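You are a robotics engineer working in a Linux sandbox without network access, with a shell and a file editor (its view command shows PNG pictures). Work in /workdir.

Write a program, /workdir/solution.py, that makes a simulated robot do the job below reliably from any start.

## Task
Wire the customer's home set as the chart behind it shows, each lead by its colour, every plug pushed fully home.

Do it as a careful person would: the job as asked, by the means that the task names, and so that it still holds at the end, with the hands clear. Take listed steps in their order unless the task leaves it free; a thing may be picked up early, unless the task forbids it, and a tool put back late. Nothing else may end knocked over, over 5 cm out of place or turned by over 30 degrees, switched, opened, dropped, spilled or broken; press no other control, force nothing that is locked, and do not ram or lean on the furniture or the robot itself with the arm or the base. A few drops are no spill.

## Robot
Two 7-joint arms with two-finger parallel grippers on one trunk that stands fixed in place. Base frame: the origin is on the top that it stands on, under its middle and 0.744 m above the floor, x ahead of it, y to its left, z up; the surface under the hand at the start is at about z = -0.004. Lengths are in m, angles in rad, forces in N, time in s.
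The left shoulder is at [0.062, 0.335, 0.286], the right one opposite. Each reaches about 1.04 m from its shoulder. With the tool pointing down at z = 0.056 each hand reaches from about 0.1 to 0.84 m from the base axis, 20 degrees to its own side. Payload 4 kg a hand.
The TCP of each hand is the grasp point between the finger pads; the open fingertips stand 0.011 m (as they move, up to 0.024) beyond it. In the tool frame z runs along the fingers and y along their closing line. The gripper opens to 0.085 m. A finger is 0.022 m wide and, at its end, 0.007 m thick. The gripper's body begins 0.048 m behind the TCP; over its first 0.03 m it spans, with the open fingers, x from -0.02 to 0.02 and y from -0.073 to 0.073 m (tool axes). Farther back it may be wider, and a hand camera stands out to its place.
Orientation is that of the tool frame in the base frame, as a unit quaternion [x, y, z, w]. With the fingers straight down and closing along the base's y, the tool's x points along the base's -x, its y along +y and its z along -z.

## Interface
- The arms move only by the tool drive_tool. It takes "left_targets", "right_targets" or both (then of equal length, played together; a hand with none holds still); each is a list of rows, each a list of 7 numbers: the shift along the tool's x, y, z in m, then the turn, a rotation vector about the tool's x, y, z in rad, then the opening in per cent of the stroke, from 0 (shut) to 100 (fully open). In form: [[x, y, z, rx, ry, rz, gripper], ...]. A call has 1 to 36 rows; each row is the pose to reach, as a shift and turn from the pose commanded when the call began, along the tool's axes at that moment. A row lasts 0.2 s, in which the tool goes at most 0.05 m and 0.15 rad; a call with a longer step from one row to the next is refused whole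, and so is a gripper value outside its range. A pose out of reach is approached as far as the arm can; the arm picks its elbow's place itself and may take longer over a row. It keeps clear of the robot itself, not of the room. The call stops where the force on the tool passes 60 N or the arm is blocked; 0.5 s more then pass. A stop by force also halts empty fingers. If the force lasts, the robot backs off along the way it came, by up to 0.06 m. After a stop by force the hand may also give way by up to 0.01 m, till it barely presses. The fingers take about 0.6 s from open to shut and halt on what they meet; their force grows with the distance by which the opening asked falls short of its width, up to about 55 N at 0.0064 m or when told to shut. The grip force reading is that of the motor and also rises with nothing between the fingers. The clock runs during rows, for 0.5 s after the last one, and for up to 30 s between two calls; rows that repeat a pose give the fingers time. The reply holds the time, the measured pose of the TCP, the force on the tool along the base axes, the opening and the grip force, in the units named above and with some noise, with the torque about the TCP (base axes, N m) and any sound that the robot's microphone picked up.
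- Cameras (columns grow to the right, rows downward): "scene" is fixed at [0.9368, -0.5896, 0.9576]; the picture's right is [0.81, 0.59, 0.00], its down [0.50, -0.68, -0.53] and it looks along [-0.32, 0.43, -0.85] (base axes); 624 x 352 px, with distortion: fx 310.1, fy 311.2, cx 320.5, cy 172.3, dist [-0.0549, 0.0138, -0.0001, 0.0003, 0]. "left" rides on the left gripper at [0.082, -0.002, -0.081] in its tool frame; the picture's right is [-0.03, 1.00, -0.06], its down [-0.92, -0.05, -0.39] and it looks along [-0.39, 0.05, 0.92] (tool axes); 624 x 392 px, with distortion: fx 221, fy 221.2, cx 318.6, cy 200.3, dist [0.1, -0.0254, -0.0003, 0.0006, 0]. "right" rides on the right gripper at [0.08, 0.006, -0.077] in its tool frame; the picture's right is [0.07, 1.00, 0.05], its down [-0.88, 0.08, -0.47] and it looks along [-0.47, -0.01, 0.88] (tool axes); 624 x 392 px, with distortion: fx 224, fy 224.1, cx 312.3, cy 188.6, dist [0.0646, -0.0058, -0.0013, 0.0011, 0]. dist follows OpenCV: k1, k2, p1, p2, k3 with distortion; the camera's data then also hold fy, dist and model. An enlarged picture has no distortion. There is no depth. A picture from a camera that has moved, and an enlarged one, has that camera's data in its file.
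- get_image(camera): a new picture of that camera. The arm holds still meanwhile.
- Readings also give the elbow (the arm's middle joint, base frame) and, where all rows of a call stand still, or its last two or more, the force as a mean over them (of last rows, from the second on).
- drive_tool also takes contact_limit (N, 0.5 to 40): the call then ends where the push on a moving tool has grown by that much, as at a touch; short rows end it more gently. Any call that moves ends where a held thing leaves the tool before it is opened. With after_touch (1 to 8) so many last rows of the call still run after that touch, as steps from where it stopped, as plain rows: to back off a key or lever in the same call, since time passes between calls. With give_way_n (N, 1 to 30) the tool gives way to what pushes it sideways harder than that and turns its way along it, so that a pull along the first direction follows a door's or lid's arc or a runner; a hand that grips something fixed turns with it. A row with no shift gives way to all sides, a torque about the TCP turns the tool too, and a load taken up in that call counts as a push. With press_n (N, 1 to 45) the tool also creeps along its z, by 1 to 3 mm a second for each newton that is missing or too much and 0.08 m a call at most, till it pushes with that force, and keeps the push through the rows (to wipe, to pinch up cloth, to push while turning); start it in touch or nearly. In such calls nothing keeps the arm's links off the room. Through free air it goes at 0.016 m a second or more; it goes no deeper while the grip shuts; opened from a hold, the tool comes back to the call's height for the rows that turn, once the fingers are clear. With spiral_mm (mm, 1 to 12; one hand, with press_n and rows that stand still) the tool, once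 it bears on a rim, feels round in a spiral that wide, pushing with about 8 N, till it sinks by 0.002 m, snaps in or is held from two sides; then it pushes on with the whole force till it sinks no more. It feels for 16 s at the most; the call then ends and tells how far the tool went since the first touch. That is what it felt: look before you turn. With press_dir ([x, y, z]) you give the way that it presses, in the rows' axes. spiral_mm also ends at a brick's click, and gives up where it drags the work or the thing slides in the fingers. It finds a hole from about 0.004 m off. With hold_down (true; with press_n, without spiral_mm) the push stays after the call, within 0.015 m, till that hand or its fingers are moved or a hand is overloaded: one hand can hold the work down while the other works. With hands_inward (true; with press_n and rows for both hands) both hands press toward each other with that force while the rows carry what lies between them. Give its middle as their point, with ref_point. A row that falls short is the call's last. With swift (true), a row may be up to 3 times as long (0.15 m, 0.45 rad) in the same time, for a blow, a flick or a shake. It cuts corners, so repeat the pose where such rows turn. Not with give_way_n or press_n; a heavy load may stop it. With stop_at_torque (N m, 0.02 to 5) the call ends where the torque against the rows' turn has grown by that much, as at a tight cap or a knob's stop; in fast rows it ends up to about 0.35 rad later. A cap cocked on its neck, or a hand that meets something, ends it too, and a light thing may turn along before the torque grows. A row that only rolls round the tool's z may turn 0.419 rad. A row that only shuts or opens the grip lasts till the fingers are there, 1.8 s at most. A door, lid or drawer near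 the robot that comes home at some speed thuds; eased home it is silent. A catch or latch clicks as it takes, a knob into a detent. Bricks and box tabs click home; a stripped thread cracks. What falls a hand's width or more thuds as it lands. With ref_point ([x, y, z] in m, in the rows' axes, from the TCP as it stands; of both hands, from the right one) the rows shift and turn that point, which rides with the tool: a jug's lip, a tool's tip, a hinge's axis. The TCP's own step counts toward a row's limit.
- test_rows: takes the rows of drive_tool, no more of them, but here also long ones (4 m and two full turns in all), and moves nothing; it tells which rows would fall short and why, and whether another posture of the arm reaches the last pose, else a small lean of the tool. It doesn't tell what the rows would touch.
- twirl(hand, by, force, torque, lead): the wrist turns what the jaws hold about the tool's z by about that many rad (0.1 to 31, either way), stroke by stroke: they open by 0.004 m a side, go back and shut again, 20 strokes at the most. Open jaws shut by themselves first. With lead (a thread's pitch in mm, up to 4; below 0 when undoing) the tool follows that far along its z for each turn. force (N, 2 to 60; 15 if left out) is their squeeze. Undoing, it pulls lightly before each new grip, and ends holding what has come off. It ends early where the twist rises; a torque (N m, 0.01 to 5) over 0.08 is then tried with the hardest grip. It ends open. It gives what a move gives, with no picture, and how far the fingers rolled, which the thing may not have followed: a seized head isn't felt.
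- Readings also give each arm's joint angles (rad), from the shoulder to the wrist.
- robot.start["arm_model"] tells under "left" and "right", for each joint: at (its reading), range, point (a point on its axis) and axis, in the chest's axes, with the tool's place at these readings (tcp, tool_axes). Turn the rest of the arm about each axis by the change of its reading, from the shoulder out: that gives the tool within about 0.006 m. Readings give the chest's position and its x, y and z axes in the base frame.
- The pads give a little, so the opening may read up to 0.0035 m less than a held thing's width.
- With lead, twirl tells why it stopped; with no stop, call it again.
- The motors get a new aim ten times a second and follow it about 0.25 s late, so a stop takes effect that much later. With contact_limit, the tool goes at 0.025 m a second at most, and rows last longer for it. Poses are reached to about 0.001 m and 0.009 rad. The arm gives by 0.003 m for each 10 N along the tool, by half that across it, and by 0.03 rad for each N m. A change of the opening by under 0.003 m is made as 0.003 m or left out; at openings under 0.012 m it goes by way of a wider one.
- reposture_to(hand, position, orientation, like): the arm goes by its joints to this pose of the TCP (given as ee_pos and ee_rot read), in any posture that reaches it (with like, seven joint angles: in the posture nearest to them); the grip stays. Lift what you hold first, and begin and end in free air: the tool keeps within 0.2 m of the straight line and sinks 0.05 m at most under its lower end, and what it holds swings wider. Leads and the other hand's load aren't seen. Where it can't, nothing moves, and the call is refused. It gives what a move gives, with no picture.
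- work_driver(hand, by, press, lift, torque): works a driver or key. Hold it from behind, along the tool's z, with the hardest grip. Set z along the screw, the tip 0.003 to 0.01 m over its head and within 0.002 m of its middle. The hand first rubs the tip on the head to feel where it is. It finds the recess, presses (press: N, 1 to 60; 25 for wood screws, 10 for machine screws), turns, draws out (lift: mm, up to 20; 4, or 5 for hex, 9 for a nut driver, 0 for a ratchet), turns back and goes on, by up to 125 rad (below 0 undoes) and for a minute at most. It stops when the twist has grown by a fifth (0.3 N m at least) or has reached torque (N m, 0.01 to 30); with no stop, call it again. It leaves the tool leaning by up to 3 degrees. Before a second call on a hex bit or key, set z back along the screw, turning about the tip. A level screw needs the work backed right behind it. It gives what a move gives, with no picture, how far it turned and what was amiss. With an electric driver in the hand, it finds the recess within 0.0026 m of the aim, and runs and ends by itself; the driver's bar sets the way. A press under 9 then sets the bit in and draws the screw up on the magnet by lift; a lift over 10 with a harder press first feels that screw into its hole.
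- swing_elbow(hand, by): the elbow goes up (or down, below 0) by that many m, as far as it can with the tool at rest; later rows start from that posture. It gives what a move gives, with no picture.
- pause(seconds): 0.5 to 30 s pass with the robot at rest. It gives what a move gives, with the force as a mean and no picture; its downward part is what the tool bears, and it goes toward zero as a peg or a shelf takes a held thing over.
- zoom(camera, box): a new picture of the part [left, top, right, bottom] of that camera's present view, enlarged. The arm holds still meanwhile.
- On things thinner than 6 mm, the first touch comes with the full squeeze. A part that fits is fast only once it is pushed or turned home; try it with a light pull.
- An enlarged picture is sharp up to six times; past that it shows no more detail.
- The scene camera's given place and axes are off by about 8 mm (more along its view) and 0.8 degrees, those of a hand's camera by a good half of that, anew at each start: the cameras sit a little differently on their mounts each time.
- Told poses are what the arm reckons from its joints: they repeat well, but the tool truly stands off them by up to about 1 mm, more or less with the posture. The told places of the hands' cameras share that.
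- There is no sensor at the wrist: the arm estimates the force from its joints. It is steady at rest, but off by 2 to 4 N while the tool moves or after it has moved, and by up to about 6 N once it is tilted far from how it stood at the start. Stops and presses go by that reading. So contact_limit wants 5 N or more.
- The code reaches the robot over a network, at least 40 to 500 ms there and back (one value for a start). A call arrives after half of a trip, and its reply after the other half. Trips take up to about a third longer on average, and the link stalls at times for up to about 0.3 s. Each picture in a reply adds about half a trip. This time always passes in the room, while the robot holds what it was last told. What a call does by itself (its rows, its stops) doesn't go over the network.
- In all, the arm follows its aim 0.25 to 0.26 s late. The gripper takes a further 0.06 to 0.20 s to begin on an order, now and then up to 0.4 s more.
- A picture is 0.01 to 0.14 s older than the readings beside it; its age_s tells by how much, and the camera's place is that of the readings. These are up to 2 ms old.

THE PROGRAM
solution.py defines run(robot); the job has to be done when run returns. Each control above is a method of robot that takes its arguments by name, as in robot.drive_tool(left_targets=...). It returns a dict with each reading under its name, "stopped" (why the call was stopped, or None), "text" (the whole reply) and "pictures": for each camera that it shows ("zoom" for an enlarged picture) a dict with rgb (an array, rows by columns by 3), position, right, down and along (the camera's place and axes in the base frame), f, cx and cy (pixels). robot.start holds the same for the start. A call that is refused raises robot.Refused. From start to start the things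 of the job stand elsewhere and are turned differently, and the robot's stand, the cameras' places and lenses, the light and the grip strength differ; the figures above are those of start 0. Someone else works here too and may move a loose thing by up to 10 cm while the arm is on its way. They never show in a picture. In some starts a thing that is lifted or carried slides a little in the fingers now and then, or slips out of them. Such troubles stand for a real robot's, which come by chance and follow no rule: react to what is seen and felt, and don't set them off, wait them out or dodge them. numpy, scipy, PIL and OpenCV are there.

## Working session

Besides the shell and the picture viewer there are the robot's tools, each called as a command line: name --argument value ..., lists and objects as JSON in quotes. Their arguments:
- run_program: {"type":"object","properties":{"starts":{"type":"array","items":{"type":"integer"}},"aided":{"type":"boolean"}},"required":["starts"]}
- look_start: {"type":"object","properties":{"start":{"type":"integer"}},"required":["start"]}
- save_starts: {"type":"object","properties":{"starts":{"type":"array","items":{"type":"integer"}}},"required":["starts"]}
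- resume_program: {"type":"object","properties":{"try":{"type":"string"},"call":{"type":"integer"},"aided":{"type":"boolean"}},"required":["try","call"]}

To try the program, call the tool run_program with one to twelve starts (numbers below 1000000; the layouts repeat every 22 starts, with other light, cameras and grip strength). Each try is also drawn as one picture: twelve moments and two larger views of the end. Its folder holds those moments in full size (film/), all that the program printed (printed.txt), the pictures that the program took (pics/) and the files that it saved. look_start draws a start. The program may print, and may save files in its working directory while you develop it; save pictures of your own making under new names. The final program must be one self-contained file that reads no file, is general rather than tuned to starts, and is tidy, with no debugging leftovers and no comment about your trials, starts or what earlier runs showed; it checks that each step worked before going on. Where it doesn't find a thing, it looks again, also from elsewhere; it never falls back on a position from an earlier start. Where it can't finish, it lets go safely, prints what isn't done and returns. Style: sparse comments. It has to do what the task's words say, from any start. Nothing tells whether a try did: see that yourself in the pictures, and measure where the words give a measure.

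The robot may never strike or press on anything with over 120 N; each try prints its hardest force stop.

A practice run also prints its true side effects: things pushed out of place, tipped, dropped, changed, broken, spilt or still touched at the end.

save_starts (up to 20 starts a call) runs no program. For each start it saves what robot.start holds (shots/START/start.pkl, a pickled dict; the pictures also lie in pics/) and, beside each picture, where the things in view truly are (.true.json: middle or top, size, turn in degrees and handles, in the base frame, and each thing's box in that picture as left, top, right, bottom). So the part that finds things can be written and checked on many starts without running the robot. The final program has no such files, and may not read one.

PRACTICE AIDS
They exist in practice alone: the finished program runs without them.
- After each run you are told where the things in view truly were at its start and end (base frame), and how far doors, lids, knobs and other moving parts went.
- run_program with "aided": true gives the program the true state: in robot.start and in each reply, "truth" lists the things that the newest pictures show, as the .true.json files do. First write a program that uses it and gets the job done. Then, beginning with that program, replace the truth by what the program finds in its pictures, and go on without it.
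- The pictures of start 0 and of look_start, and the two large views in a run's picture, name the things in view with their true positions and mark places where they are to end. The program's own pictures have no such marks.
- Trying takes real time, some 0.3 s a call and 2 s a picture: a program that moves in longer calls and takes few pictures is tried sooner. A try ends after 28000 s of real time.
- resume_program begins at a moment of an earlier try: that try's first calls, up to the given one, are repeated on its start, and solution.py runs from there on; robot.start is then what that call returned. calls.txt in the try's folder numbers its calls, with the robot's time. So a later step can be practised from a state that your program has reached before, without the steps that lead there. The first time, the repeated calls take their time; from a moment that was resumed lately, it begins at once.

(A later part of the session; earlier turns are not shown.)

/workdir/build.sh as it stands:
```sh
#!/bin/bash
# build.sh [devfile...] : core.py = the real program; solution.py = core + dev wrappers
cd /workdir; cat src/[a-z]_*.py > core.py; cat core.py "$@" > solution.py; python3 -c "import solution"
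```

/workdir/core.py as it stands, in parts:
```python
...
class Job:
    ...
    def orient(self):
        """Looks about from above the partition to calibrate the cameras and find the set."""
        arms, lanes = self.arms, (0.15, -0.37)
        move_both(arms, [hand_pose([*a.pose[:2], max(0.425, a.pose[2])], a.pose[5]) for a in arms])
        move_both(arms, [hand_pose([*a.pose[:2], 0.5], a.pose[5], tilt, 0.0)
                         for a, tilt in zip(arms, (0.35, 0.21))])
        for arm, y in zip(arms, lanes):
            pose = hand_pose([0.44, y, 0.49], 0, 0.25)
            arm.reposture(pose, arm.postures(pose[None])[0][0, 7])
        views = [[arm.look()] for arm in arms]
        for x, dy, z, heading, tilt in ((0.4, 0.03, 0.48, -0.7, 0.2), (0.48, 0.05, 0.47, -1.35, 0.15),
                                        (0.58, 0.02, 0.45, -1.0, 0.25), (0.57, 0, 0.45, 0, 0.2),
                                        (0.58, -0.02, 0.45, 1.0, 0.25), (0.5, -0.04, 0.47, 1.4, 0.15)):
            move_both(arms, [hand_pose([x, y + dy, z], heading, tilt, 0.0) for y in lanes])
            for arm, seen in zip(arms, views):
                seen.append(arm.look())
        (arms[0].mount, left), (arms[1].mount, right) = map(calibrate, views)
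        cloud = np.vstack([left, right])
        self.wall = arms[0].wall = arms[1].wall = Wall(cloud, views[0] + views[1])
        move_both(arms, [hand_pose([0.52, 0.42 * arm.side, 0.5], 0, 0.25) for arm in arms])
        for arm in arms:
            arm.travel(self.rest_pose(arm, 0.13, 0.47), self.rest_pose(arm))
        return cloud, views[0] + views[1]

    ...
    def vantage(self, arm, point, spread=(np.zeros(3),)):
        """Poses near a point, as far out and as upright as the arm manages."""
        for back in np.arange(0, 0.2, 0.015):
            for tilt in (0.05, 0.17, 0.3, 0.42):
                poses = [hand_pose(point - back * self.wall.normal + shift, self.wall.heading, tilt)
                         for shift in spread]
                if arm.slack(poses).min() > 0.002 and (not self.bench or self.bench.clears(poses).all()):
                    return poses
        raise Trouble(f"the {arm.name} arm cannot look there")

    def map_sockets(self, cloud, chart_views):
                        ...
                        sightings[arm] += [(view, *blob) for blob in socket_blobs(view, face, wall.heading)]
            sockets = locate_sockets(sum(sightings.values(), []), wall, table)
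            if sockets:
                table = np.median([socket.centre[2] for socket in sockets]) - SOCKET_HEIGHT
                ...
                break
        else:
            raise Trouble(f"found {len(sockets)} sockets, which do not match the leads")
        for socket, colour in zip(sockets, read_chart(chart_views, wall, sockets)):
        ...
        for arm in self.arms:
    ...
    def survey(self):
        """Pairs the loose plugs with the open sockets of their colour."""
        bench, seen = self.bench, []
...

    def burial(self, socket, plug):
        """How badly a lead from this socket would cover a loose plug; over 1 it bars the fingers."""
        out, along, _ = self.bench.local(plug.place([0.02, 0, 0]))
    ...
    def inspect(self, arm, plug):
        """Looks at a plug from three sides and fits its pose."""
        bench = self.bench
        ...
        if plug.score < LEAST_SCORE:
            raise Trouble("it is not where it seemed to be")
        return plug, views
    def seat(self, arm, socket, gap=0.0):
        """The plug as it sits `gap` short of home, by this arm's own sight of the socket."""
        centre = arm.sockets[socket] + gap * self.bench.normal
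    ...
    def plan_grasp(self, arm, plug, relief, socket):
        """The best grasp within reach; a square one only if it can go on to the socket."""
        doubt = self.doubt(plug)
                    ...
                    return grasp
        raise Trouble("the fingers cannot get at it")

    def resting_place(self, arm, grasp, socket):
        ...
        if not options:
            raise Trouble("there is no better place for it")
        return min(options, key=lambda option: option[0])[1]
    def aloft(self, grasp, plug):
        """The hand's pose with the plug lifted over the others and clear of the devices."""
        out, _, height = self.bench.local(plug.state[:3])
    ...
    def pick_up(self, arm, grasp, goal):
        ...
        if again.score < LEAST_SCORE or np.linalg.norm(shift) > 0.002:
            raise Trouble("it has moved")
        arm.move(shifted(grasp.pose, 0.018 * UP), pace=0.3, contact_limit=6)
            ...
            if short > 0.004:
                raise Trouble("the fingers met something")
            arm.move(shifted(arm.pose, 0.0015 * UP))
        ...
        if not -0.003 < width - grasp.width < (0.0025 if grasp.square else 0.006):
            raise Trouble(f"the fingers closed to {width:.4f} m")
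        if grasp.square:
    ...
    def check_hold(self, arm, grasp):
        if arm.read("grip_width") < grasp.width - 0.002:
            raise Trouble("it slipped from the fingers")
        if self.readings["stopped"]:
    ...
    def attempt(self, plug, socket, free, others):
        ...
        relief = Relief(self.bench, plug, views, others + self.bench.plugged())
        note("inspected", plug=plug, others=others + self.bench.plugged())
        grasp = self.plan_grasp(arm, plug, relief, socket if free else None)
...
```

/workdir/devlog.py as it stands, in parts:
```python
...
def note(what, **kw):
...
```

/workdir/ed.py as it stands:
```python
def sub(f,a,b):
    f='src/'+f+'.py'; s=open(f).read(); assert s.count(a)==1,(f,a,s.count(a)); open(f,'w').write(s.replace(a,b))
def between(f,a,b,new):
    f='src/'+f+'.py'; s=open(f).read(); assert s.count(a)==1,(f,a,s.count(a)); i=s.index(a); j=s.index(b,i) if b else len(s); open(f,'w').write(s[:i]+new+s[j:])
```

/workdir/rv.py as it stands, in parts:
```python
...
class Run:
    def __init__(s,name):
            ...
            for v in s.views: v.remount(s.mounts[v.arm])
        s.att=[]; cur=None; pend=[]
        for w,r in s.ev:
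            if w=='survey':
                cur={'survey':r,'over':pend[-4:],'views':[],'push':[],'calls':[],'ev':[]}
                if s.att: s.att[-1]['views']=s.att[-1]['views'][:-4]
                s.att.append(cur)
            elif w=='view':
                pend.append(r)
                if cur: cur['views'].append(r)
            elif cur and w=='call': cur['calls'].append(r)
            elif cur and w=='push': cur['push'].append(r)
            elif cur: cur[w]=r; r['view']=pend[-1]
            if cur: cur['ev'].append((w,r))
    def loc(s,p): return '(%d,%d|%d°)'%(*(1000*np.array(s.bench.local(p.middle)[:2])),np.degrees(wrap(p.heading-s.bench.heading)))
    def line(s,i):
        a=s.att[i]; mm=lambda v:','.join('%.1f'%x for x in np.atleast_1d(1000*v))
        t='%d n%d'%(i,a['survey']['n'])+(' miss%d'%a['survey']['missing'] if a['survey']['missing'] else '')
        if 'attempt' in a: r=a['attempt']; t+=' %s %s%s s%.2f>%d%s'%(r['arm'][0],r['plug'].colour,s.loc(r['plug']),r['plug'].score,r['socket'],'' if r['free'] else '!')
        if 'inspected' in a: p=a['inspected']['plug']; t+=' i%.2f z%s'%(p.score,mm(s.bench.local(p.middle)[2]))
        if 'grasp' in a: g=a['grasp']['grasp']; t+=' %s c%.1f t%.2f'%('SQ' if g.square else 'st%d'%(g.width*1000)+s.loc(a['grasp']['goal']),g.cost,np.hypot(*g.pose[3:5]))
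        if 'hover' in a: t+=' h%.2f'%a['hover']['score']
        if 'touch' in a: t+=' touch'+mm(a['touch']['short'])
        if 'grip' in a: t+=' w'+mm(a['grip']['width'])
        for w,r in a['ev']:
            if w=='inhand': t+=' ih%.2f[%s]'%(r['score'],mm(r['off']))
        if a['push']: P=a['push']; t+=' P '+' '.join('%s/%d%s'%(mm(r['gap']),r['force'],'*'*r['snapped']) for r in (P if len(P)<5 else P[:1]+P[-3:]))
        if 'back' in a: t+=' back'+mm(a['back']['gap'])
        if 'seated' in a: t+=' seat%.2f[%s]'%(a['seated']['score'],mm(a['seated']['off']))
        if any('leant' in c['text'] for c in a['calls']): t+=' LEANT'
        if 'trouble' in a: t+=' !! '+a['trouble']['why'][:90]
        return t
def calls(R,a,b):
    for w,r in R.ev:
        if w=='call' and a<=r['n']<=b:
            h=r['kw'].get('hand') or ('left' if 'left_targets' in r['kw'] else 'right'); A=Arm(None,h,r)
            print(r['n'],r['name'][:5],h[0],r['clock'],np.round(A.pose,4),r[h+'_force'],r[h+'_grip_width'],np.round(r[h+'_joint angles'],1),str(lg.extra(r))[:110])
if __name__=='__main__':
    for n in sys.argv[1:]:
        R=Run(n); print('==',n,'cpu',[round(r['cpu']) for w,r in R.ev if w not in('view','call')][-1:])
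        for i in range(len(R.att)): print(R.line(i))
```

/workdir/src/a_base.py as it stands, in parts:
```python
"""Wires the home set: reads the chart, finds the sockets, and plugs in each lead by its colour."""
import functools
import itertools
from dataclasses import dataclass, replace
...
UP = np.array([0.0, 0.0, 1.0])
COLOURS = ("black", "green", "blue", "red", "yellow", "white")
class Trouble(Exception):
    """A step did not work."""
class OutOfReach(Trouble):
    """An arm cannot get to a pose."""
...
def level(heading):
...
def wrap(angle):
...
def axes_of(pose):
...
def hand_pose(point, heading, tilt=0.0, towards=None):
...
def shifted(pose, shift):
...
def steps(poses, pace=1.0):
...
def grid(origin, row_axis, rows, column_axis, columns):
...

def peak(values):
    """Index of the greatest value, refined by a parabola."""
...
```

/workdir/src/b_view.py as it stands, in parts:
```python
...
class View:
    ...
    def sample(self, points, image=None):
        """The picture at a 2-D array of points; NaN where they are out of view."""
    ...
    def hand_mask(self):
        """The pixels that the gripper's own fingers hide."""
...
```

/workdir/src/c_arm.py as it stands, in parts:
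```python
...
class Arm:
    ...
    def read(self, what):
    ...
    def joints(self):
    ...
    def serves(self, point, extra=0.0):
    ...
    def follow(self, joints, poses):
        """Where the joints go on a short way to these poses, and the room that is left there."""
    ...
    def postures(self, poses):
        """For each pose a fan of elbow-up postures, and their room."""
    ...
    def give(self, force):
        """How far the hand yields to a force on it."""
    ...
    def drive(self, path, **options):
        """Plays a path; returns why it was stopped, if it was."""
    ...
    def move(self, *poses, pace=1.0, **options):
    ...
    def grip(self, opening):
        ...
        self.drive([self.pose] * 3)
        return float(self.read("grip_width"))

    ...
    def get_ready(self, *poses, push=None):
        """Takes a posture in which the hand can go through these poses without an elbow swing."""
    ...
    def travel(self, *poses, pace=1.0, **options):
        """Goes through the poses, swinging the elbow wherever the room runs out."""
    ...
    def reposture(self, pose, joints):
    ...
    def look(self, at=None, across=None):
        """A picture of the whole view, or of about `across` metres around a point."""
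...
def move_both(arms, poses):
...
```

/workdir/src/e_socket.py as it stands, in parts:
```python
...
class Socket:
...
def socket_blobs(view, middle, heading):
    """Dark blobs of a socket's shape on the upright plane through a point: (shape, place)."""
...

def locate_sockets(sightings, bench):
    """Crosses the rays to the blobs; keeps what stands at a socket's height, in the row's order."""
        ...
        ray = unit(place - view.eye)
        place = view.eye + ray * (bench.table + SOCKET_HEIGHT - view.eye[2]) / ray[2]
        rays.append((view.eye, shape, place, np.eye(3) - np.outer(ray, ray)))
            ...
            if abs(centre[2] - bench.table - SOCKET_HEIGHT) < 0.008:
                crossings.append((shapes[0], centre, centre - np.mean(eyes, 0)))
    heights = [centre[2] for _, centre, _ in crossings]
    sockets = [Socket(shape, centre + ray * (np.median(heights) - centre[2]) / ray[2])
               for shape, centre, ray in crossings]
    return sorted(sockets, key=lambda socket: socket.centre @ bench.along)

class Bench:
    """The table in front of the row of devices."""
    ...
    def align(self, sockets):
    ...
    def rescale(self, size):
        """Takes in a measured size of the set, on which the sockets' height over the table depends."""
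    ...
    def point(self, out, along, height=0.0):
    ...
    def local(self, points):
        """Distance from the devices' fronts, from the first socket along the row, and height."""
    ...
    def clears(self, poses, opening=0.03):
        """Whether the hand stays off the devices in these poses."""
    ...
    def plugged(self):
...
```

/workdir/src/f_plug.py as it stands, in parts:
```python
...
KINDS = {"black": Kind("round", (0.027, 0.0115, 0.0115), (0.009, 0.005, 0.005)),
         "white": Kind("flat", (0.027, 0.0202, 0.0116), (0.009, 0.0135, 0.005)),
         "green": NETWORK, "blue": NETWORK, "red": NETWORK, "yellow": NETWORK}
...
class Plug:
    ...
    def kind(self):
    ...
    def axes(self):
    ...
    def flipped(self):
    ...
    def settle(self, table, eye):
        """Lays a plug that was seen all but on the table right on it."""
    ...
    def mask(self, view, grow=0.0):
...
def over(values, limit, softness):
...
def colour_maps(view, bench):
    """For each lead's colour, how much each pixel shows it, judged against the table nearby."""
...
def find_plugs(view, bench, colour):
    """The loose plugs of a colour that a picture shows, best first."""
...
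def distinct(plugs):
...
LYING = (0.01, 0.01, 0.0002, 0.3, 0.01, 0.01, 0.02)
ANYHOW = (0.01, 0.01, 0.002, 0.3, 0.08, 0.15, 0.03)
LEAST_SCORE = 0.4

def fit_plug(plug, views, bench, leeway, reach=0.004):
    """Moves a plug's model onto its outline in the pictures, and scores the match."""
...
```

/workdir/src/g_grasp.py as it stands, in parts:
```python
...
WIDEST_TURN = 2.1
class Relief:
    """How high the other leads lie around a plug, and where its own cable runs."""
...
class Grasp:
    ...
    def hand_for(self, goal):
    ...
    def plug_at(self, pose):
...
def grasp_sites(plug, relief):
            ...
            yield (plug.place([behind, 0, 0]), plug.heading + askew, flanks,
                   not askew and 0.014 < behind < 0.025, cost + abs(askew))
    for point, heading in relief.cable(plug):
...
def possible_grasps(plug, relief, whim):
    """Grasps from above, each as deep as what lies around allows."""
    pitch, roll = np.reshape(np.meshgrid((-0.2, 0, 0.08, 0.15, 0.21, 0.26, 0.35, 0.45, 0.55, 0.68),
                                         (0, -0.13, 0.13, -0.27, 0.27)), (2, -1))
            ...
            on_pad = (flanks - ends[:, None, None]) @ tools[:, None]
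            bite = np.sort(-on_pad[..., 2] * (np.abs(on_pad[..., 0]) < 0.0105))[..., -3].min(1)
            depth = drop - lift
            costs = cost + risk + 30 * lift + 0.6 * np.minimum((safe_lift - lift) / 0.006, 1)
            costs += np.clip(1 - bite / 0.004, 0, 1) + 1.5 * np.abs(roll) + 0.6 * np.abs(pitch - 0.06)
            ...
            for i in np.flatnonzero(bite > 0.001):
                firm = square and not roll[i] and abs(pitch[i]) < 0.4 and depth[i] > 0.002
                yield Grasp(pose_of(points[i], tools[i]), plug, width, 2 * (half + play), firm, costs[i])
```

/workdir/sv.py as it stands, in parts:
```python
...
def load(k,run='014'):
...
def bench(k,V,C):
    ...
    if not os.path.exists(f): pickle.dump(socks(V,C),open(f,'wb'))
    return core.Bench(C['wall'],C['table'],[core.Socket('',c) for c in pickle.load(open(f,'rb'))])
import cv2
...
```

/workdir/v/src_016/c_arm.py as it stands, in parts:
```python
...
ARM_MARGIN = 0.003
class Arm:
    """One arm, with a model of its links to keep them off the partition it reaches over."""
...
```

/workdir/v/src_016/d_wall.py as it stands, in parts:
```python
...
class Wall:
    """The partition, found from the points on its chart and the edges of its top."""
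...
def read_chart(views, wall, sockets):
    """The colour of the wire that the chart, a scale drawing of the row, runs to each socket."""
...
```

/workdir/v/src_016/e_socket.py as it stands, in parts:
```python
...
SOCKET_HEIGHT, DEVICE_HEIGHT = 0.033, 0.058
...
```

```bash
cd /workdir && python3 - <<'E'
from ed import *
sub('e_socket','''    return sorted(sockets, key=lambda socket: socket.centre @ bench.along)''','''    fronts = [socket.centre @ bench.normal for socket in sockets]
    sockets = [socket for socket, front in zip(sockets, fronts) if abs(front - np.median(fronts)) < 0.004]
    return sorted(sockets, key=lambda socket: socket.centre @ bench.along)''')
sub('f_plug','LEAST_SCORE = 0.4','GUIDED = (0.004, 0.002, 0.0002, 0.03, 0.01, 0.01, 0.005)\nLEAST_SCORE = 0.4')
E
cat > src/h_job.py <<'E'
# The job

LOOKOUTS = ((0.44, 0, 0.49, 0, 0.25), (0.4, 0.03, 0.48, -0.7, 0.2), (0.48, 0.05, 0.47, -1.35, 0.15),
            (0.58, 0.02, 0.45, -1.0, 0.25), (0.57, 0, 0.45, 0, 0.2), (0.58, -0.02, 0.45, 1.0, 0.25),
            (0.5, -0.04, 0.47, 1.4, 0.15))
HOVER, LEAD_IN, CATCH = 0.062, 0.018, 0.0043
ROUNDS = 30


class Job:
    def __init__(self, robot):
        self.readings = dict(robot.start)
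        self.arms = [Arm(robot, name, self.readings) for name in ("left", "right")]
        self.wall = self.bench = None
        self.overviews, self.setbacks = [], []
        self.tries = dict.fromkeys(COLOURS, 0)
        self.chance = np.random.default_rng(0)

    # Getting about

    def rest_pose(self, arm, out=0.2, z=0.3):
        along = (0.42 * arm.side - self.wall.point(out, 0, 0)[1]) / self.wall.along[1]
        return hand_pose(self.wall.point(out, along, z), 0, 0.3)

    def route(self, arm, pose):
        """Takes the empty hand to a pose: straight if it can, else high over the devices."""
        bench, opening = self.bench, max(arm.opening, float(arm.read("grip_width")))
        if bench.clears(steps([arm.pose, pose], 0.3), opening).all():
            with contextlib.suppress(OutOfReach):
                return arm.travel(pose)
        ends = [bench.local(end[:3]) for end in (arm.pose, pose)]
        arm.travel(*(hand_pose(bench.point(min(out, 0.03), along, 0.23), 0, 0.25) for out, along, _ in ends), pose)

    def rest(self, arm):
        if np.linalg.norm(arm.pose - self.rest_pose(arm)) > 0.05:
            self.route(arm, self.rest_pose(arm))

    def go(self, arm, pose):
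        self.rest(self.arms[arm is self.arms[0]])
        self.route(arm, pose)

    def nearer_arm(self, point):
        return self.arms[int(point[1] < 0)]

    def vantage(self, arm, point, spread=(np.zeros(3),)):
        """Poses near a point, as far out and as upright as the arm easily manages."""
        arm.opening = 0.085
        for back, tilt in itertools.product(np.arange(0, 0.2, 0.015), (0.1, 0.2, 0.3, 0.42)):
            poses = [hand_pose(point - back * self.wall.normal + shift, self.wall.heading, tilt) for shift in spread]
            if arm.slack(poses).min() > 0.004 and self.bench.clears(poses).all():
                return poses
        raise OutOfReach(f"the {arm.name} arm cannot look there")

    # Finding things

    def orient(self):
        """Looks about from above the partition to calibrate the cameras and find the set."""
        arms, lanes, views = self.arms, (0.15, -0.37), ([], [])
        move_both(arms, [hand_pose([*a.pose[:2], max(0.425, a.pose[2])], a.pose[5]) for a in arms])
        move_both(arms, [hand_pose([*a.pose[:2], 0.5], a.pose[5], tilt, 0.0) for a, tilt in zip(arms, (0.35, 0.21))])
        for arm, lane in zip(arms, lanes):
            pose = hand_pose([0.44, lane, 0.49], 0, 0.25)
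            arm.reposture(pose, arm.postures(pose[None])[0][0, 7])
        for sway in (0, -0.05, 0.05):
            for x, y, z, heading, tilt in LOOKOUTS:
                move_both(arms, [hand_pose([x, lane + y + sway, z], heading, tilt, 0.0) for lane in lanes])
                for arm, seen in zip(arms, views):
                    seen.append(arm.look())
            with contextlib.suppress(Trouble):
                (arms[0].mount, left), (arms[1].mount, right) = map(calibrate, views)
                cloud = np.vstack([left, right])
                self.wall = arms[0].wall = arms[1].wall = Wall(cloud, views[0] + views[1])
                self.bench = Bench(self.wall, cloud)
                break
        else:
            raise Trouble("the set and its chart were not found")
        move_both(arms, [hand_pose([0.52, 0.42 * arm.side, 0.5], 0, 0.25) for arm in arms])
        for arm in arms:
            arm.travel(self.rest_pose(arm, 0.13, 0.47), self.rest_pose(arm))
        return views[0] + views[1]

    def map_sockets(self):
        bench, sightings = self.bench, {arm: [] for arm in self.arms}
        for offset, height in ((0, 0.115), (0.028, 0.1), (0.014, 0.13)):
            for arm in self.arms:
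                for along in np.arange(-0.045 - 3 * offset, bench.length + 0.09 + 3 * offset, 0.056)[::-arm.side]:
                    face = bench.point(0, along, SOCKET_HEIGHT)
                    if arm.serves(face, 0.05):
                        with contextlib.suppress(OutOfReach):
                            self.go(arm, *self.vantage(arm, bench.point(0.085, along, height)))
                            view = arm.look(face, 0.24)
                            sightings[arm] += [(view, *blob) for blob in socket_blobs(view, face, bench.heading)]
            sockets = locate_sockets(sum(sightings.values(), []), bench)
            if sorted(s.shape for s in sockets) == sorted(2 * [kind.socket for kind in KINDS.values()]):
                break
        else:
            raise Trouble(f"found {len(sockets)} sockets, which do not match the leads")
        bench.align(sockets)
        for arm, socket in itertools.product(self.arms, sockets):
            if arm.serves(socket.centre):
                places = [on_level(view.eye, place, socket.centre[2]) for view, _, place in sightings[arm]]
                places = [place for place in places if np.linalg.norm(place - socket.centre) < 0.004]
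                arm.sockets[socket] = np.median(places or [socket.centre], 0)

    def read_wiring(self, views):
        bench = self.bench
        for heading in (1.2, -1.2, 0):
            with contextlib.suppress(Trouble):
                return read_chart(views, self.wall, bench.sockets)
            for along in np.linspace(0, bench.length, 6):
                pose = hand_pose(bench.point(-0.04, along, 0.36), heading, 0.2, 0.0)
                self.go(self.nearer_arm(pose), pose)
                views.append(self.nearer_arm(pose).look())
        return read_chart(views, self.wall, bench.sockets)

    def open_sockets(self, colour=None):
        return [s for s in self.bench.sockets if not s.filled and colour in (None, s.colour)]

    def doubt(self, plug):
        return sum(colour == plug.colour and np.linalg.norm(place - plug.middle) < 0.015
                   for colour, place in self.setbacks)

    def survey(self):
        """Pairs the loose plugs with the open sockets of their colour."""
        bench, plugs, self.overviews = self.bench, [], []
        colours = [colour for colour in COLOURS if self.open_sockets(colour)]
        out, aside = self.chance.uniform((0.06, -0.04), (0.11, 0.04))
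        first = min(self.arms, key=lambda arm: arm.pose[2])
        for along in aside + np.linspace(0.02, bench.length, 4)[::-first.side]:
            arm = self.nearer_arm(bench.point(out, along))
            self.go(arm, *self.vantage(arm, bench.point(out, along, 0.24)))
            self.overviews.append(arm.look(bench.point(0.13, along), 0.48))
            plugs += [plug for colour in colours for plug in find_plugs(self.overviews[-1], bench, colour)]
        plugs = sorted(distinct(plugs), key=lambda plug: 0.08 * self.doubt(plug) - plug.score)
        pairs = []
        for colour in colours:
            sockets = self.open_sockets(colour)
            loose = [plug for plug in plugs if plug.colour == colour][:len(sockets)]
            apart = [[((plug.middle - s.centre) @ bench.along) ** 2 for plug in loose] for s in sockets]
            pairs += [(loose[j], sockets[i]) for i, j in zip(*linear_sum_assignment(apart))]
        return pairs

    def inspect(self, arm, plug):
        """Looks at a plug from three sides and fits its pose."""
        bench, views = self.bench, []
        out, along, _ = bench.local(plug.middle)
        spread = [-0.045 * bench.along, 0.045 * bench.along, 0.04 * bench.normal]
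        for pose in self.vantage(arm, bench.point(max(out - 0.065, 0.01), along, 0.11), spread):
            self.go(arm, pose)
            views.append(arm.look(plug.place([0.03, 0, 0]), 0.2))
        guesses = [plug, plug.flipped()] + find_plugs(views[2], bench, plug.colour)
        plug = max((fit_plug(guess, views, bench, ANYHOW) for guess in guesses
                    if np.linalg.norm(guess.middle - plug.middle) < 0.012), key=lambda plug: plug.score)
        if plug.score < LEAST_SCORE:
            raise Trouble("it is not where it seemed to be")
        note("fitted", plug=plug)
        plug.settle(bench.table, np.mean([view.eye for view in views], 0))
        return plug, views

    def seat(self, arm, socket, gap=0.0):
        """The plug as it sits `gap` short of home, by this arm's own sight of the socket."""
        centre = arm.sockets[socket] + gap * self.bench.normal
        return Plug(socket.colour, np.r_[centre, self.bench.heading, 0, 0, np.median(self.bench.sizes)])

    def check(self, arm, socket):
        """Looks whether a socket holds its plug, and how far short of home."""
        seat = self.seat(arm, socket)
        self.go(arm, *self.vantage(arm, seat.place([0.045, self.chance.uniform(-0.01, 0.01), 0.08])))
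        view = arm.look(seat.middle, 0.12)
        seen = max((fit_plug(self.seat(arm, socket, gap), [view], self.bench, GUIDED, 0.002) for gap in (0, CATCH)),
                   key=lambda plug: plug.score)
        socket.gap, aside, _ = (seen.state[:3] - seat.state[:3]) @ seat.axes
        socket.filled = seen.score > LEAST_SCORE and abs(aside) < 0.002
        socket.home = socket.home and socket.filled and socket.gap < 0.0022
        note("seated", score=seen.score, off=np.r_[socket.gap, aside], plug=seen, socket=self.bench.sockets.index(socket))

    # Planning

    def can_insert(self, arm, grasps, socket):
        if socket not in arm.sockets:
            return np.zeros(len(grasps), bool)
        before, home = ([g.hand_for(self.seat(arm, socket, gap)) for g in grasps] for gap in (LEAD_IN, 0))
        return (arm.slack(before) > 0) & self.bench.clears(home)

    def handiness(self, arm, plugs, socket):
        """How well an arm gets at these plugs: under 1 not at all, over 4 to plug them straight in."""
        def poses(tilt, askew=False):
            bearings = [np.arctan2(*(p.middle - arm.shoulder)[1::-1]) if askew else p.heading for p in plugs]
            return [hand_pose(p.place([0.02, 0, 0.02]) - 0.02 * tilt * level(bearing), bearing, tilt)
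                    for p, bearing in zip(plugs, bearings)]

        upright = poses(0.15)
        slack = np.array([arm.slack(trial) for trial in (upright, poses(0.25), poses(0.5), poses(0.55, True))])
        direct = (slack[:2] > 0).any(0) & self.bench.clears(upright) & [abs(p.heading) < WIDEST_TURN for p in plugs]
        worth = (slack[1:] > 0).sum(0) + 4 * direct * (socket in arm.sockets) + slack[0].clip(-0.1)
        return np.where([arm.serves(plug.middle) for plug in plugs], worth, -9)

    def burial(self, socket, plug):
        """How badly a lead from this socket would cover a loose plug; over 1 it bars the fingers."""
        out, along, _ = self.bench.local(plug.place([0.02, 0, 0]))
        aside = abs(along - self.bench.local(socket.centre)[1])
        return over(0.028, aside, 0.02) * np.interp(out, (0.07, 0.11, 0.25), (1.6, 0.5, 0.2))

    def choose(self, pairs):
        """The plug to see to next, its socket, the arm, and whether it may go straight in."""
        options = []
        for plug, socket in pairs:
            others, doubt = [other for other, _ in pairs if other is not plug], self.doubt(plug)
            handiness = np.array([self.handiness(arm, [plug], socket)[0] for arm in self.arms])
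            arm = self.arms[np.argmax(handiness + self.chance.uniform(0, min(doubt, 5), 2))]
            covered = [0] + [self.burial(socket, other) for other in others]
            cost = sum(covered) * (handiness.max() > 4) + 0.7 * doubt + 0.15 * self.tries[plug.colour]
            cost += 0.5 * sum(np.linalg.norm(other.middle - plug.middle) < 0.03 for other in others)
            cost += 0.2 * len(self.open_sockets(plug.colour)) - plug.score - 5 * self.bench.local(plug.middle)[0]
            options.append((cost, plug, socket, arm, max(covered) < 1 or self.tries[plug.colour] > 2))
        return min(options, key=lambda option: option[0])[1:]

    def plan_grasp(self, arm, plug, relief, socket):
        """The best grasp within reach; a square one only if it can go on to the socket."""
        doubt = self.doubt(plug) + self.tries[plug.colour] // 4
        grasps = list(possible_grasps(plug, relief, lambda: self.chance.uniform(0, 0.8 * min(doubt, 3))))
        grasps = ([g for g in grasps if g.square and socket]
                  + [replace(g, square=False, cost=g.cost + 1.5 / (1 + doubt)) for g in grasps])
        grasps.sort(key=lambda grasp: grasp.cost)
        for first in range(0, len(grasps), 80):
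            batch = grasps[first:first + 80]
            slack = arm.slack([grasp.pose for grasp in batch])
            for i in np.argsort([grasp.cost for grasp in batch] - 50 * slack.clip(0, 0.005)):
                grasp = batch[i]
                if (slack[i] > 0 and self.bench.clears([grasp.pose], grasp.opening)[0]
                        and (not grasp.square or self.can_insert(arm, [grasp], socket)[0])):
                    return grasp
        raise OutOfReach("the fingers cannot get at it")

    def resting_place(self, arm, grasp, socket):
        """A free spot near the plug from which it is easier to plug in."""
        bench, plug = self.bench, grasp.plug
        out, along, _ = bench.local(plug.middle)
        swing = wrap(bench.heading - plug.heading)
        area = grid(0, np.eye(3)[0], np.linspace(-0.016, 0.045, 20), np.eye(3)[1], np.linspace(-0.03, 0.03, 21))
        shown = [(view, sum(colour_maps(view, bench).values()) * ~plug.mask(view)) for view in self.overviews]
        goals = [Plug(plug.colour, np.r_[bench.point(*spot)[:2], plug.state[2:] + [0, turned, 0, 0, 0]])
                 for spot in itertools.product(np.arange(0.03, max(out, 0.14), 0.02), along + np.arange(-9, 10) / 60)
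                 for turned in (0, 0.4 * swing, 0.8 * swing) if abs(grasp.pose[5] + turned) < WIDEST_TURN + 0.2]
        areas = np.array([goal.place(area).reshape(-1, 3) for goal in goals])
        costs = 12 * np.nan_to_num(np.fmin.reduce([view.sample(areas, image) for view, image in shown]), nan=1).mean(1)
        for i, goal in enumerate(goals):
            way = goal.middle - plug.middle
            costs[i] += 4 * abs(way @ bench.along) + 3 * np.linalg.norm(goal.middle - socket.centre - 0.06 * bench.normal)
            costs[i] += 0.5 * sum(self.burial(other, goal) for other in bench.sockets if other is not socket)
            costs[i] += 0.4 * wrap(goal.heading - bench.heading) ** 2 + (np.linalg.norm(way) < 0.025)
            costs[i] += self.chance.uniform(0, 0.1 * self.tries[plug.colour])
        poses = np.array([grasp.hand_for(goal) for goal in goals])
        possible = arm.serves(poses.T) & bench.clears(poses, grasp.opening) & (arm.slack(poses) > 0.001)
        best = [i for i in np.argsort(costs) if possible[i]][:150]
        if not best:
            raise OutOfReach("there is no better place for it")
        handiness = np.max([self.handiness(a, [goals[i] for i in best], socket) for a in self.arms], 0)
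        return goals[best[np.argmin(costs[best] - 0.3 * handiness)]]

    # Handling

    def take(self, arm, grasp, onward, push=None):
        """Closes the fingers on a plug, once a last look shows it still in its place."""
        plug = grasp.plug
        arm.opening = grasp.opening + 0.02
        self.go(arm, shifted(grasp.pose, HOVER * UP))
        arm.get_ready(grasp.pose, onward, push=push)
        view = arm.look(plug.middle, 0.13)
        again = fit_plug(plug, [view], self.bench, LYING, 0.002)
        shift = np.linalg.norm((again.middle - plug.middle)[:2])
        note("hover", score=again.score, shift=(again.middle - plug.middle) @ plug.axes)
        if view.hand_mask()[plug.mask(view)].mean() < 0.4 and (again.score < 0.8 * LEAST_SCORE or shift > 0.0025):
            raise Trouble("it has moved")
        arm.opening = grasp.opening
        if not arm.move(shifted(grasp.pose, 0.018 * UP), pace=0.3, contact_limit=7):
            arm.move(grasp.pose, pace=0.06, contact_limit=6)
        if self.readings["stopped"]:
            note("touch", short=arm.pose[2] - grasp.pose[2])
            if arm.pose[2] - grasp.pose[2] > 0.004:
                raise Trouble("the fingers met something")
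        width = arm.grip(0)
        note("grip", width=width, wanted=grasp.width, off=arm.pose - grasp.pose)
        if width < 0.001 or grasp.square and abs(width + 0.0002 - grasp.width) > 0.0013:
            raise Trouble(f"the fingers closed to {width:.4f} m")
        if grasp.square:
            across = axes_of(arm.pose)[:, 1]
            plug.state[3], plug.state[5] = np.arctan2(across[0], -across[1]), -across[2]
            plug.state[:3] += across * (across @ (arm.pose[:3] - plug.state[:3]))
            if plug.kind.socket != "round":
                self.bench.rescale((width + 0.0002) / grasp.width)
        grasp.pose, grasp.width = arm.pose, width

    def aloft(self, grasp, plug):
        """The hand's pose with the plug lifted over the others and clear of the devices."""
        out, _, height = self.bench.local(plug.state[:3])
        return shifted(grasp.hand_for(plug), max(LEAD_IN - out, 0) * self.bench.normal + (0.06 - height) * UP)

    def carry(self, arm, grasp, goal):
        if arm.move(self.aloft(grasp, grasp.plug), pace=0.3, contact_limit=12):
            raise Trouble("its lead is caught")
        arm.travel(self.aloft(grasp, goal), pace=0.5, contact_limit=12)
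        if arm.read("grip_width") < min(grasp.width, 0.012) / 2:
            raise Trouble("it slipped from the fingers")
        arm.get_ready(grasp.hand_for(goal))
        arm.move(grasp.hand_for(goal), pace=0.12, contact_limit=7)

    def put_down(self, arm, grasp):
        out, _, height = self.bench.local(grasp.plug_at(arm.pose).state[:3])
        down = shifted(arm.pose, (0.007 - height) * UP)
        for pose in (shifted(down, max(least - out, 0) * self.bench.normal) for least in (0.04, LEAD_IN)):
            if arm.follow(arm.joints[None], pose)[1][0] > ARM_MARGIN:
                arm.move(pose, pace=0.12, contact_limit=7)
                break

    def press(self, arm, grasp, socket):
        """Pushes the held plug harder and harder until it snaps in; tells whether it entered."""
        normal, aim = self.bench.normal, grasp.hand_for(self.seat(arm, socket, CATCH))
        phase = np.linspace(0, 2 * np.pi, 17)[:, None]
        rocking = np.c_[np.zeros((17, 3)), 0.02 * np.sin(2 * phase) * self.bench.along + 0.012 * np.sin(phase) * UP]

        def push(force, rock=False):
            nonlocal aim
            wanted = arm.pose - arm.give(force * normal)
            path = steps([arm.pose, arm.pose + wanted - aim], 0.06)
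            stopped = arm.drive(path + list(path[-1] + rocking[:17 if rock else 2]))
            aim = arm.pose if stopped else wanted
            gap = (grasp.plug_at(arm.pose).state[:3] - arm.sockets[socket]) @ normal
            note("push", gap=gap, force=arm.read("force") @ normal, snapped=arm.snapped, asked=force)
            return gap

        arm.snapped = False
        if arm.move(aim, pace=0.05):
            aim = arm.pose
        for force in (10, 16, 22, 28, 36, 46):
            gap = push(force, rock=force > 25)
            if arm.snapped or not -0.0015 < gap < CATCH + 0.0025:
                break
        if arm.snapped:
            push(np.clip(force, 16, 28))
        push(0)
        socket.home = arm.snapped
        return arm.snapped or gap < CATCH + 0.0025

    def insert(self, arm, grasp, socket):
        if self.readings["stopped"] or abs(arm.read("grip_width") - grasp.width) > 0.001:
            raise Trouble("it did not get to the socket")
        arm.look(grasp.plug_at(arm.pose).place([0.006, 0, 0]), 0.1)  # dev
        note("before", plug=grasp.plug_at(arm.pose), socket=arm.sockets[socket])
        for rise in (0, 0.0012, -0.0012, 0.0024, -0.0024):
            trial = replace(grasp, pose=shifted(grasp.pose, rise * UP))
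            arm.move(trial.hand_for(self.seat(arm, socket, LEAD_IN - 0.003)), pace=0.1)
            if self.press(arm, trial, socket):
                return
        raise Trouble("it does not enter the socket")

    def let_go(self, arm):
        if arm.opening == 0:
            arm.grip(max(float(arm.read("grip_width")) + 0.007, 0.012))
        if self.bench.local(arm.pose[:3])[2] < 0.08:
            arm.move(shifted(arm.pose, (0.095 - self.bench.local(arm.pose[:3])[2]) * UP), pace=0.4)

    def attempt(self, plug, socket, arm, free, loose):
        """Plugs a plug in, or lays it where that can be done next time."""
        note("attempt", arm=arm.name, plug=plug, socket=self.bench.sockets.index(socket), free=free)
        plug, views = self.inspect(arm, plug)
        others = [other for other in loose if np.linalg.norm(other.middle - plug.middle) > 0.01]
        relief = Relief(self.bench, plug, views, others + self.bench.plugged())
        note("inspected", plug=plug, others=others + self.bench.plugged(), table=self.bench.table)
        grasp = self.plan_grasp(arm, plug, relief, socket if free else None)
        goal = self.seat(arm, socket, LEAD_IN) if grasp.square else self.resting_place(arm, grasp, socket)
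        note("grasp", grasp=grasp, goal=goal)
        self.take(arm, grasp, self.aloft(grasp, plug))
        try:
            self.carry(arm, grasp, goal)
            if grasp.square:
                self.insert(arm, grasp, socket)
                socket.filled = True
        except Trouble:
            self.put_down(arm, grasp)
            raise
        finally:
            self.let_go(arm)
            if grasp.square:
                self.check(arm, socket)

    def push_home(self, socket):
        """Takes a plug that stands proud of its socket in a deep grip and pushes it again."""
        arm = self.nearer_arm(socket.centre)
        note("again", socket=self.bench.sockets.index(socket))
        socket.pushes += 1
        plug = self.seat(arm, socket, socket.gap)
        grasps = []
        for tilt, behind in itertools.product((0.08, 0.15, 0.21, 0.26), (0.018, 0.022)):
            pose = hand_pose(plug.place([behind - 0.016 * tilt, 0, 0.016]), plug.heading, tilt)
            grasps.append(Grasp(pose, plug, plug.kind.body[1], plug.kind.body[1] + 0.006, True))
        grasp = grasps[np.argmax(self.can_insert(arm, grasps, socket))]
        try:
            self.take(arm, grasp, grasp.hand_for(self.seat(arm, socket)), push=self.bench.normal)
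            self.press(arm, grasp, socket)
        finally:
            self.let_go(arm)
            self.check(arm, socket)
        socket.home |= socket.filled and socket.gap < 0.0015

    def step(self):
        """Does the next thing; tells whether all is done."""
        sockets = self.bench.sockets
        proud = [s for s in sockets if s.filled and not s.home and s.pushes < 4]
        if proud:
            self.push_home(proud[0])
        elif self.open_sockets():
            pairs = self.survey()
            note("survey", plugs=[p for p, _ in pairs], missing=len(self.open_sockets()) - len(pairs))
            if pairs:
                plug, socket, arm, free = self.choose(pairs)
                try:
                    self.attempt(plug, socket, arm, free, [other for other, _ in pairs if other is not plug])
                except Trouble:
                    self.setbacks.append((plug.colour, plug.middle))
                    raise
                finally:
                    self.tries[plug.colour] = 0 if socket.filled else self.tries[plug.colour] + 1
        else:
            note("final")
            for socket in sockets:
                self.check(self.nearer_arm(socket.centre), socket)
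            return all(socket.home or socket.filled and socket.pushes >= 4 for socket in sockets)
        return False

    def wire(self):
        views = self.orient()
        self.map_sockets()
        for socket, colour in zip(self.bench.sockets, self.read_wiring(views)):
            socket.colour = colour
        note("mapped", bench=self.bench, wall=self.wall, mounts={a.name: a.mount for a in self.arms}, sockets={a.name: list(a.sockets.values()) for a in self.arms})
        for _ in range(ROUNDS):
            try:
                if self.step():
                    break
            except Exception as trouble:
                note("trouble", why=str(trouble), error=trouble)
                for arm in self.arms:
                    self.let_go(arm)


def run(robot):
    job = Job(robot)
    try:
        job.wire()
    except Trouble as trouble:
        print(f"The set is not wired: {trouble}.")
    if job.bench:
        for arm in job.arms:
            with contextlib.suppress(Trouble, robot.Refused):
                job.let_go(arm)
                job.rest(arm)
        for number, socket in enumerate(job.bench.sockets, 1):
            if not socket.home:
                print(f"Not done: the {socket.colour} plug is not home in socket {number}.")
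E
python3 - <<'E'
from ed import *
sub('a_base','import functools\n','import contextlib\nimport functools\n')
sub('a_base','def peak(values)','''def on_level(eye, point, z):
    """Where the ray from an eye through a point meets a level plane."""
    return eye + (point - eye) * (z - eye[2]) / (point - eye)[2]


def peak(values)''')
sub('e_socket','place = view.eye + ray * (bench.table + SOCKET_HEIGHT - view.eye[2]) / ray[2]','place = on_level(view.eye, place, bench.table + SOCKET_HEIGHT)')
sub('e_socket','centre, centre - np.mean(eyes, 0)))','centre, np.mean(eyes, 0)))')
sub('e_socket','''centre + ray * (np.median(heights) - centre[2]) / ray[2])
               for shape, centre, ray in crossings]''','''on_level(eye, centre, np.median(heights))) for shape, centre, eye in crossings]''')
E
```

```text
(no output)
```

```bash
cd /workdir && python3 - <<'E'
from ed import *
sub('h_job','arm.move(grasp.hand_for(goal), pace=0.12, contact_limit=7)','arm.move(grasp.hand_for(goal), pace=0.12, contact_limit=8)')
s=open('devlog.py').read()
s=s.replace("    return v\ndef note","    if isinstance(v, Exception): return '' if isinstance(v, Trouble) else repr(v) + str([(f.name, f.lineno) for f in traceback.extract_tb(v.__traceback__)[1:]])\n    return v\ndef note")
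open('devlog.py','w').write(s)
s=open('sv.py').read()
s=s.replace("    return core.Bench(C['wall'],C['table'],[core.Socket('',c) for c in pickle.load(open(f,'rb'))])","    b=core.Bench(C['wall'],C['cloud']); b.align([core.Socket('',c) for c in pickle.load(open(f,'rb'))]); return b")
open('sv.py','w').write(s)
s=open('rv.py').read()
i=s.index("        s.att=[]; cur=None"); j=s.index("def calls(")
s=s[:i]+'''        s.att=[]; cur=None; pend=[]
        for w,r in s.ev:
            if w in('survey','again','final'):
                cur={w:r,'n':r['n'],'over':pend[-4:],'views':[],'push':[],'calls':[],'ev':[]}
                if s.att and w=='survey': s.att[-1]['views']=s.att[-1]['views'][:-4]
                s.att.append(cur)
            elif w=='view':
                pend.append(r)
                if cur: cur['views'].append(r)
            elif cur and w=='call': cur['calls'].append(r)
            elif cur and w=='push': cur['push'].append(r)
            elif cur: cur[w]=r; r['view']=pend[-1]
            if cur: cur['ev'].append((w,r))
    def loc(s,p): return '(%d,%d|%d)'%(*(1000*np.array(s.bench.local(p.middle)[:2])),np.degrees(wrap(p.heading-s.bench.heading)))
    def plain(s,i):
        a=s.att[i]; P=a['push']
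        return 'attempt' in a and 'trouble' not in a and not a['survey']['missing'] and P and P[-1]['snapped'] and sum(r['asked']==0 for r in P)==1 and len(P)<=5 and a['seated']['off'][0]<0.0016 and a['seated']['score']>0.5 and not any('leant' in c['text'] for c in a['calls'])
    def short(s,i):
        a=s.att[i]; return '%s%d:%d'%(a['attempt']['plug'].colour[:3],a['attempt']['socket'],[r['asked'] for r in a['push'] if r['snapped']][0])
    def line(s,i):
        a=s.att[i]; mm=lambda v:','.join('%.1f'%x for x in np.atleast_1d(1000*v))
        t='%d n%d'%(i,a['n'])+(' miss%d'%a['survey']['missing'] if a.get('survey',{}).get('missing') else '')
        if 'again' in a: t+=' AGAIN %d'%a['again']['socket']
        if 'attempt' in a: r=a['attempt']; t+=' %s %s%s s%.1f>%d%s'%(r['arm'][0],r['plug'].colour,s.loc(r['plug']),r['plug'].score,r['socket'],'' if r['free'] else '!')
        if 'inspected' in a: p=a['inspected']['plug']; t+=' i%.1f z%d'%(p.score,round(1000*s.bench.local(p.middle)[2]))
        if 'grasp' in a: g=a['grasp']['grasp']; t+=' %s c%.1f t%.2f'%('SQ' if g.square else 'st%d'%(g.width*1000)+s.loc(a['grasp']['goal']),g.cost,np.hypot(*g.pose[3:5]))
        if 'hover' in a and (a['hover']['score']<0.5 or np.abs(a['hover']['shift'][:2]).max()>0.0015): t+=' h%.2f[%s]'%(a['hover']['score'],mm(a['hover']['shift'][:2]))
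        if 'touch' in a: t+=' touch'+mm(a['touch']['short'])
        if 'grip' in a: t+=' w'+mm(a['grip']['width'])
        for w,r in a['ev']:
            if w=='inhand': t+=' ih%.2f[%s]'%(r['score'],mm(r['off']))
        if a['push']: t+=' P '+' '.join('%s/%d%s'%(mm(r['gap']),r['force'],'*'*r['snapped']) for r in a['push'] if r.get('asked',1))
        if 'final' in a: S=[r for w,r in a['ev'] if w=='seated']; t+=' FINAL min%.2f gap%s'%(min(r['score'] for r in S),mm(np.percentile([r['off'][0] for r in S],[0,100]))) if S else ' FINAL'
        elif 'seated' in a: t+=' seat%.1f[%s]'%(a['seated']['score'],mm(a['seated']['off']))
        if any('leant' in c['text'] for c in a['calls']): t+=' LEANT'
        if 'trouble' in a: t+=' !! '+a['trouble']['why'][:60]+a['trouble'].get('error','')
        return t
'''+s[j:]
s=s[:s.index("if __name__")]+'''if __name__=='__main__':
    import glob
    for n in [x for a in sys.argv[1:] for x in sorted(glob.glob('runs/'+(a if '_' in a else a+'_*')),key=lambda x:int(x.split('start')[1]))]:
        R=Run(n[5:]); print('==',n[5:],'L%d'%(int(n.split('start')[1])%22),'cpu',[round(r['cpu']) for w,r in R.ev if w not in('view','call')][-1:],'t',[r['clock'] for w,r in R.ev if w=='call'][-1:],' '.join(R.short(i) for i in range(len(R.att)) if R.plain(i)),open(n+'/printed.txt').read().replace('Not done: the','ND').replace('plug is not home in socket','').replace('\\n',' ')[:300])
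        for i in range(len(R.att)):
            if not R.plain(i): print(R.line(i))
'''
open('rv.py','w').write(s)
E
./build.sh devlog.py && cat > t17.py <<'E'
# offline replay of the planner on a logged run: t17.py RUN [attempts]
from rv import *
import time
def job(R):
    j=Job.__new__(Job); j.wall=R.wall; j.bench=b=R.bench; j.setbacks=[]; j.tries=dict.fromkeys(COLOURS,0); j.chance=np.random.default_rng(0); b.sizes=[1.]
    j.arms=[Arm(None,n,R.L[0][2]) for n in('left','right')]
    for a in j.arms: a.wall=j.wall; a.sockets={s:s.centre for s in b.sockets if a.serves(s.centre)}
    return j
if __name__=='__main__':
  R=Run(sys.argv[1]); j=job(R); b=R.bench
  for i in map(int,sys.argv[2].split(',')) if sys.argv[2:] else range(len(R.att)):
    a=R.att[i]
    if 'inspected' not in a: continue
    j.overviews=a['over']; p=a['inspected']['plug']; s=b.sockets[a['attempt']['socket']]; p.settle(b.table,a['views'][2].eye)
    t=time.time(); H=[j.handiness(x,[p],s)[0] for x in j.arms]; arm=j.arms[np.argmax(H)]
    r=Relief(b,p,a['views'][:3],a['inspected']['others']); t1=time.time()
    try: g=j.plan_grasp(arm,p,r,s)
    except Trouble as e: print(i,p.colour,R.loc(p),np.round(H,1),e); continue
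    t2=time.time(); goal=None if g.square else j.resting_place(arm,g,s); A=axes_of(g.pose); tip=g.pose[:3]+0.0243*A[:,2]
    print(i,p.colour[:3],R.loc(p),np.round(H),'SQ' if g.square else R.loc(goal),'c%.1f w%d o%d'%(g.cost,g.width*1000,g.opening*1000),'x%d z%.1f'%(1000*(tip-p.state[:3])@p.axes[:,0],1000*(tip[2]-b.table)),'t%.2f/%.2f ask%.1f sl%.0f'%(A[2,0],A[2,1],wrap(g.pose[5]-p.heading),1000*arm.slack([g.pose])[0]),np.round([t1-t,t2-t1,time.time()-t2]))
E
python3 t17.py 016_start16 0,1,3,7,9,11,13,14,18,20,21; python3 t17.py 016_start14 1,3,6,9,11;python3 t17.py 016_start17 0,1,2,4,5
```

```text
0 gre (151,165|-32) [-9.  2.] (83,130|-6) c1.7 w14 o20 x18 z5.2 t0.43/-0.00 ask0.0 sl6 [0. 0. 1.]
1 blu (138,305|12) [-9.  2.] (43,456|7) c1.7 w14 o20 x19 z4.2 t0.34/0.00 ask0.0 sl11 [0. 0. 1.]
3 gre (80,45|50) [-9.  7.] (103,31|10) c1.7 w14 o20 x18 z6.8 t0.26/-0.00 ask0.0 sl6 [0. 0. 1.]
7 red (89,470|-49) [2. 1.] (63,468|-9) c1.7 w14 o20 x19 z4.2 t0.34/-0.00 ask0.0 sl4 [0. 0. 0.]
9 whi (37,759|-32) [ 3. -9.] SQ c0.0 w20 o27 x19 z0.5 t0.00/0.00 ask0.0 sl16 [0. 0. 0.]
11 yel (145,523|58) [ 1. -0.] (103,576|11) c2.8 w14 o55 x21 z7.3 t0.63/0.00 ask-0.9 sl1 [0. 1. 0.]
13 bla (26,-38|22) [-9.  3.] SQ c0.1 w11 o17 x21 z0.4 t0.00/0.00 ask0.0 sl1 [0. 0. 0.]
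14 bla (19,53|19) [-9.  3.] (42,208|19) c1.8 w11 o25 x18 z0.4 t0.00/0.00 ask-0.3 sl24 [0. 0. 0.]
18 bla (56,232|-97) [-9.  1.] SQ c0.0 w11 o17 x17 z0.4 t0.00/0.00 ask0.0 sl3 [0. 0. 0.]
20 blu (63,480|-67) [2. 1.] (43,510|-13) c2.3 w3 o22 x43 z16.4 t0.34/0.00 ask0.2 sl12 [0. 0. 0.]
21 blu (40,526|-44) [3. 1.] (63,541|-8) c1.8 w14 o20 x21 z4.9 t0.21/0.13 ask0.0 sl11 [0. 0. 0.]
1 whi (137,748|44) [ 2. -9.] (63,683|8) c2.5 w3 o9 x50 z7.4 t0.43/0.13 ask-0.0 sl6 [0. 0. 0.]
3 whi (96,674|40) [ 7. -9.] (43,709|8) c2.2 w3 o16 x47 z4.1 t0.34/0.00 ask0.1 sl5 [0. 0. 0.]
6 whi (36,648|40) [ 3. -9.] (63,634|8) c1.7 w20 o26 x21 z3.7 t0.08/-0.13 ask-0.0 sl6 [0. 0. 0.]
9 bla (112,-4|-21) [-9.  7.] (62,60|-4) c2.9 w4 o10 x66 z6.1 t0.52/0.00 ask-0.3 sl7 [0. 0. 1.]
11 gre (27,222|-54) [-9.  3.] (62,136|-10) c2.3 w14 o36 x17 z3.7 t0.00/0.13 ask0.6 sl11 [0. 0. 0.]
0 bla (87,-44|-1) [-9.  7.] SQ c0.2 w11 o17 x21 z3.2 t0.26/-0.00 ask0.0 sl12 [0. 0. 0.]
1 whi (114,676|17) [ 7. -9.] SQ c0.1 w20 o26 x22 z3.1 t0.26/-0.00 ask0.0 sl4 [0. 0. 0.]
2 whi (105,591|25) [2. 2.] (63,626|5) c1.7 w20 o26 x19 z4.0 t0.34/0.00 ask0.0 sl4 [0. 0. 0.]
4 blu (185,305|11) [-9.  2.] (103,290|6) c1.8 w14 o20 x17 z6.1 t0.52/0.00 ask0.0 sl9 [0. 0. 1.]
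5 red (133,491|1) [1. 2.] (83,341|0) c1.7 w14 o20 x18 z5.2 t0.43/0.00 ask0.0 sl8 [0. 0. 0.]
```

```bash
cd /workdir && python3 - <<'E'
from ed import *
between('h_job','        upright = poses(0.15)','        return np.where([arm.serves','''        trials = [poses(0), poses(0.13), poses(0.25), poses(0.5), poses(0.55, True)]
        slack = np.array([arm.slack(trial) for trial in trials])
        direct = ((slack[:3] > 0) & [self.bench.clears(trial, 0.022) for trial in trials[:3]]).any(0)
        direct &= [abs(plug.heading) < WIDEST_TURN and socket in arm.sockets for plug in plugs]
        worth = (slack[2:] > 0).sum(0) + 4.2 * direct + slack[1].clip(-0.1)
''')
sub('g_grasp','(-0.2, 0, 0.08,','(-0.2, -0.1, 0, 0.08,')
sub('g_grasp','0.014 < behind < 0.025','0.014 < behind < 0.03')
sub('g_grasp','''                firm = square and not roll[i] and abs(pitch[i]) < 0.4 and depth[i] > 0.002
''','''                firm = square and not roll[i] and abs(pitch[i]) < 0.4 and depth[i] > (0.002 if covered[i] > 5 else 0.004)
''')
sub('g_grasp','''            bite = np.sort(-on_pad[..., 2] * (np.abs(on_pad[..., 0]) < 0.0105))[..., -3].min(1)
            depth = drop - lift
''','''            between = np.abs(on_pad[..., 0]) < 0.0105
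            bite = np.sort(-on_pad[..., 2] * between)[..., -3].min(1)
            depth, covered = drop - lift, between[:, 0].sum(1)
''')
E
./build.sh devlog.py && python3 t17.py 016_start16 14,18
```

```text
14 bla (19,53|19) [-9.  3.] SQ c0.4 w11 o17 x28 z0.4 t0.00/0.00 ask0.0 sl17 [0. 0. 0.]
18 bla (56,232|-97) [-9.  5.] SQ c0.1 w11 o17 x17 z1.5 t-0.10/-0.00 ask0.0 sl7 [0. 0. 0.]
```

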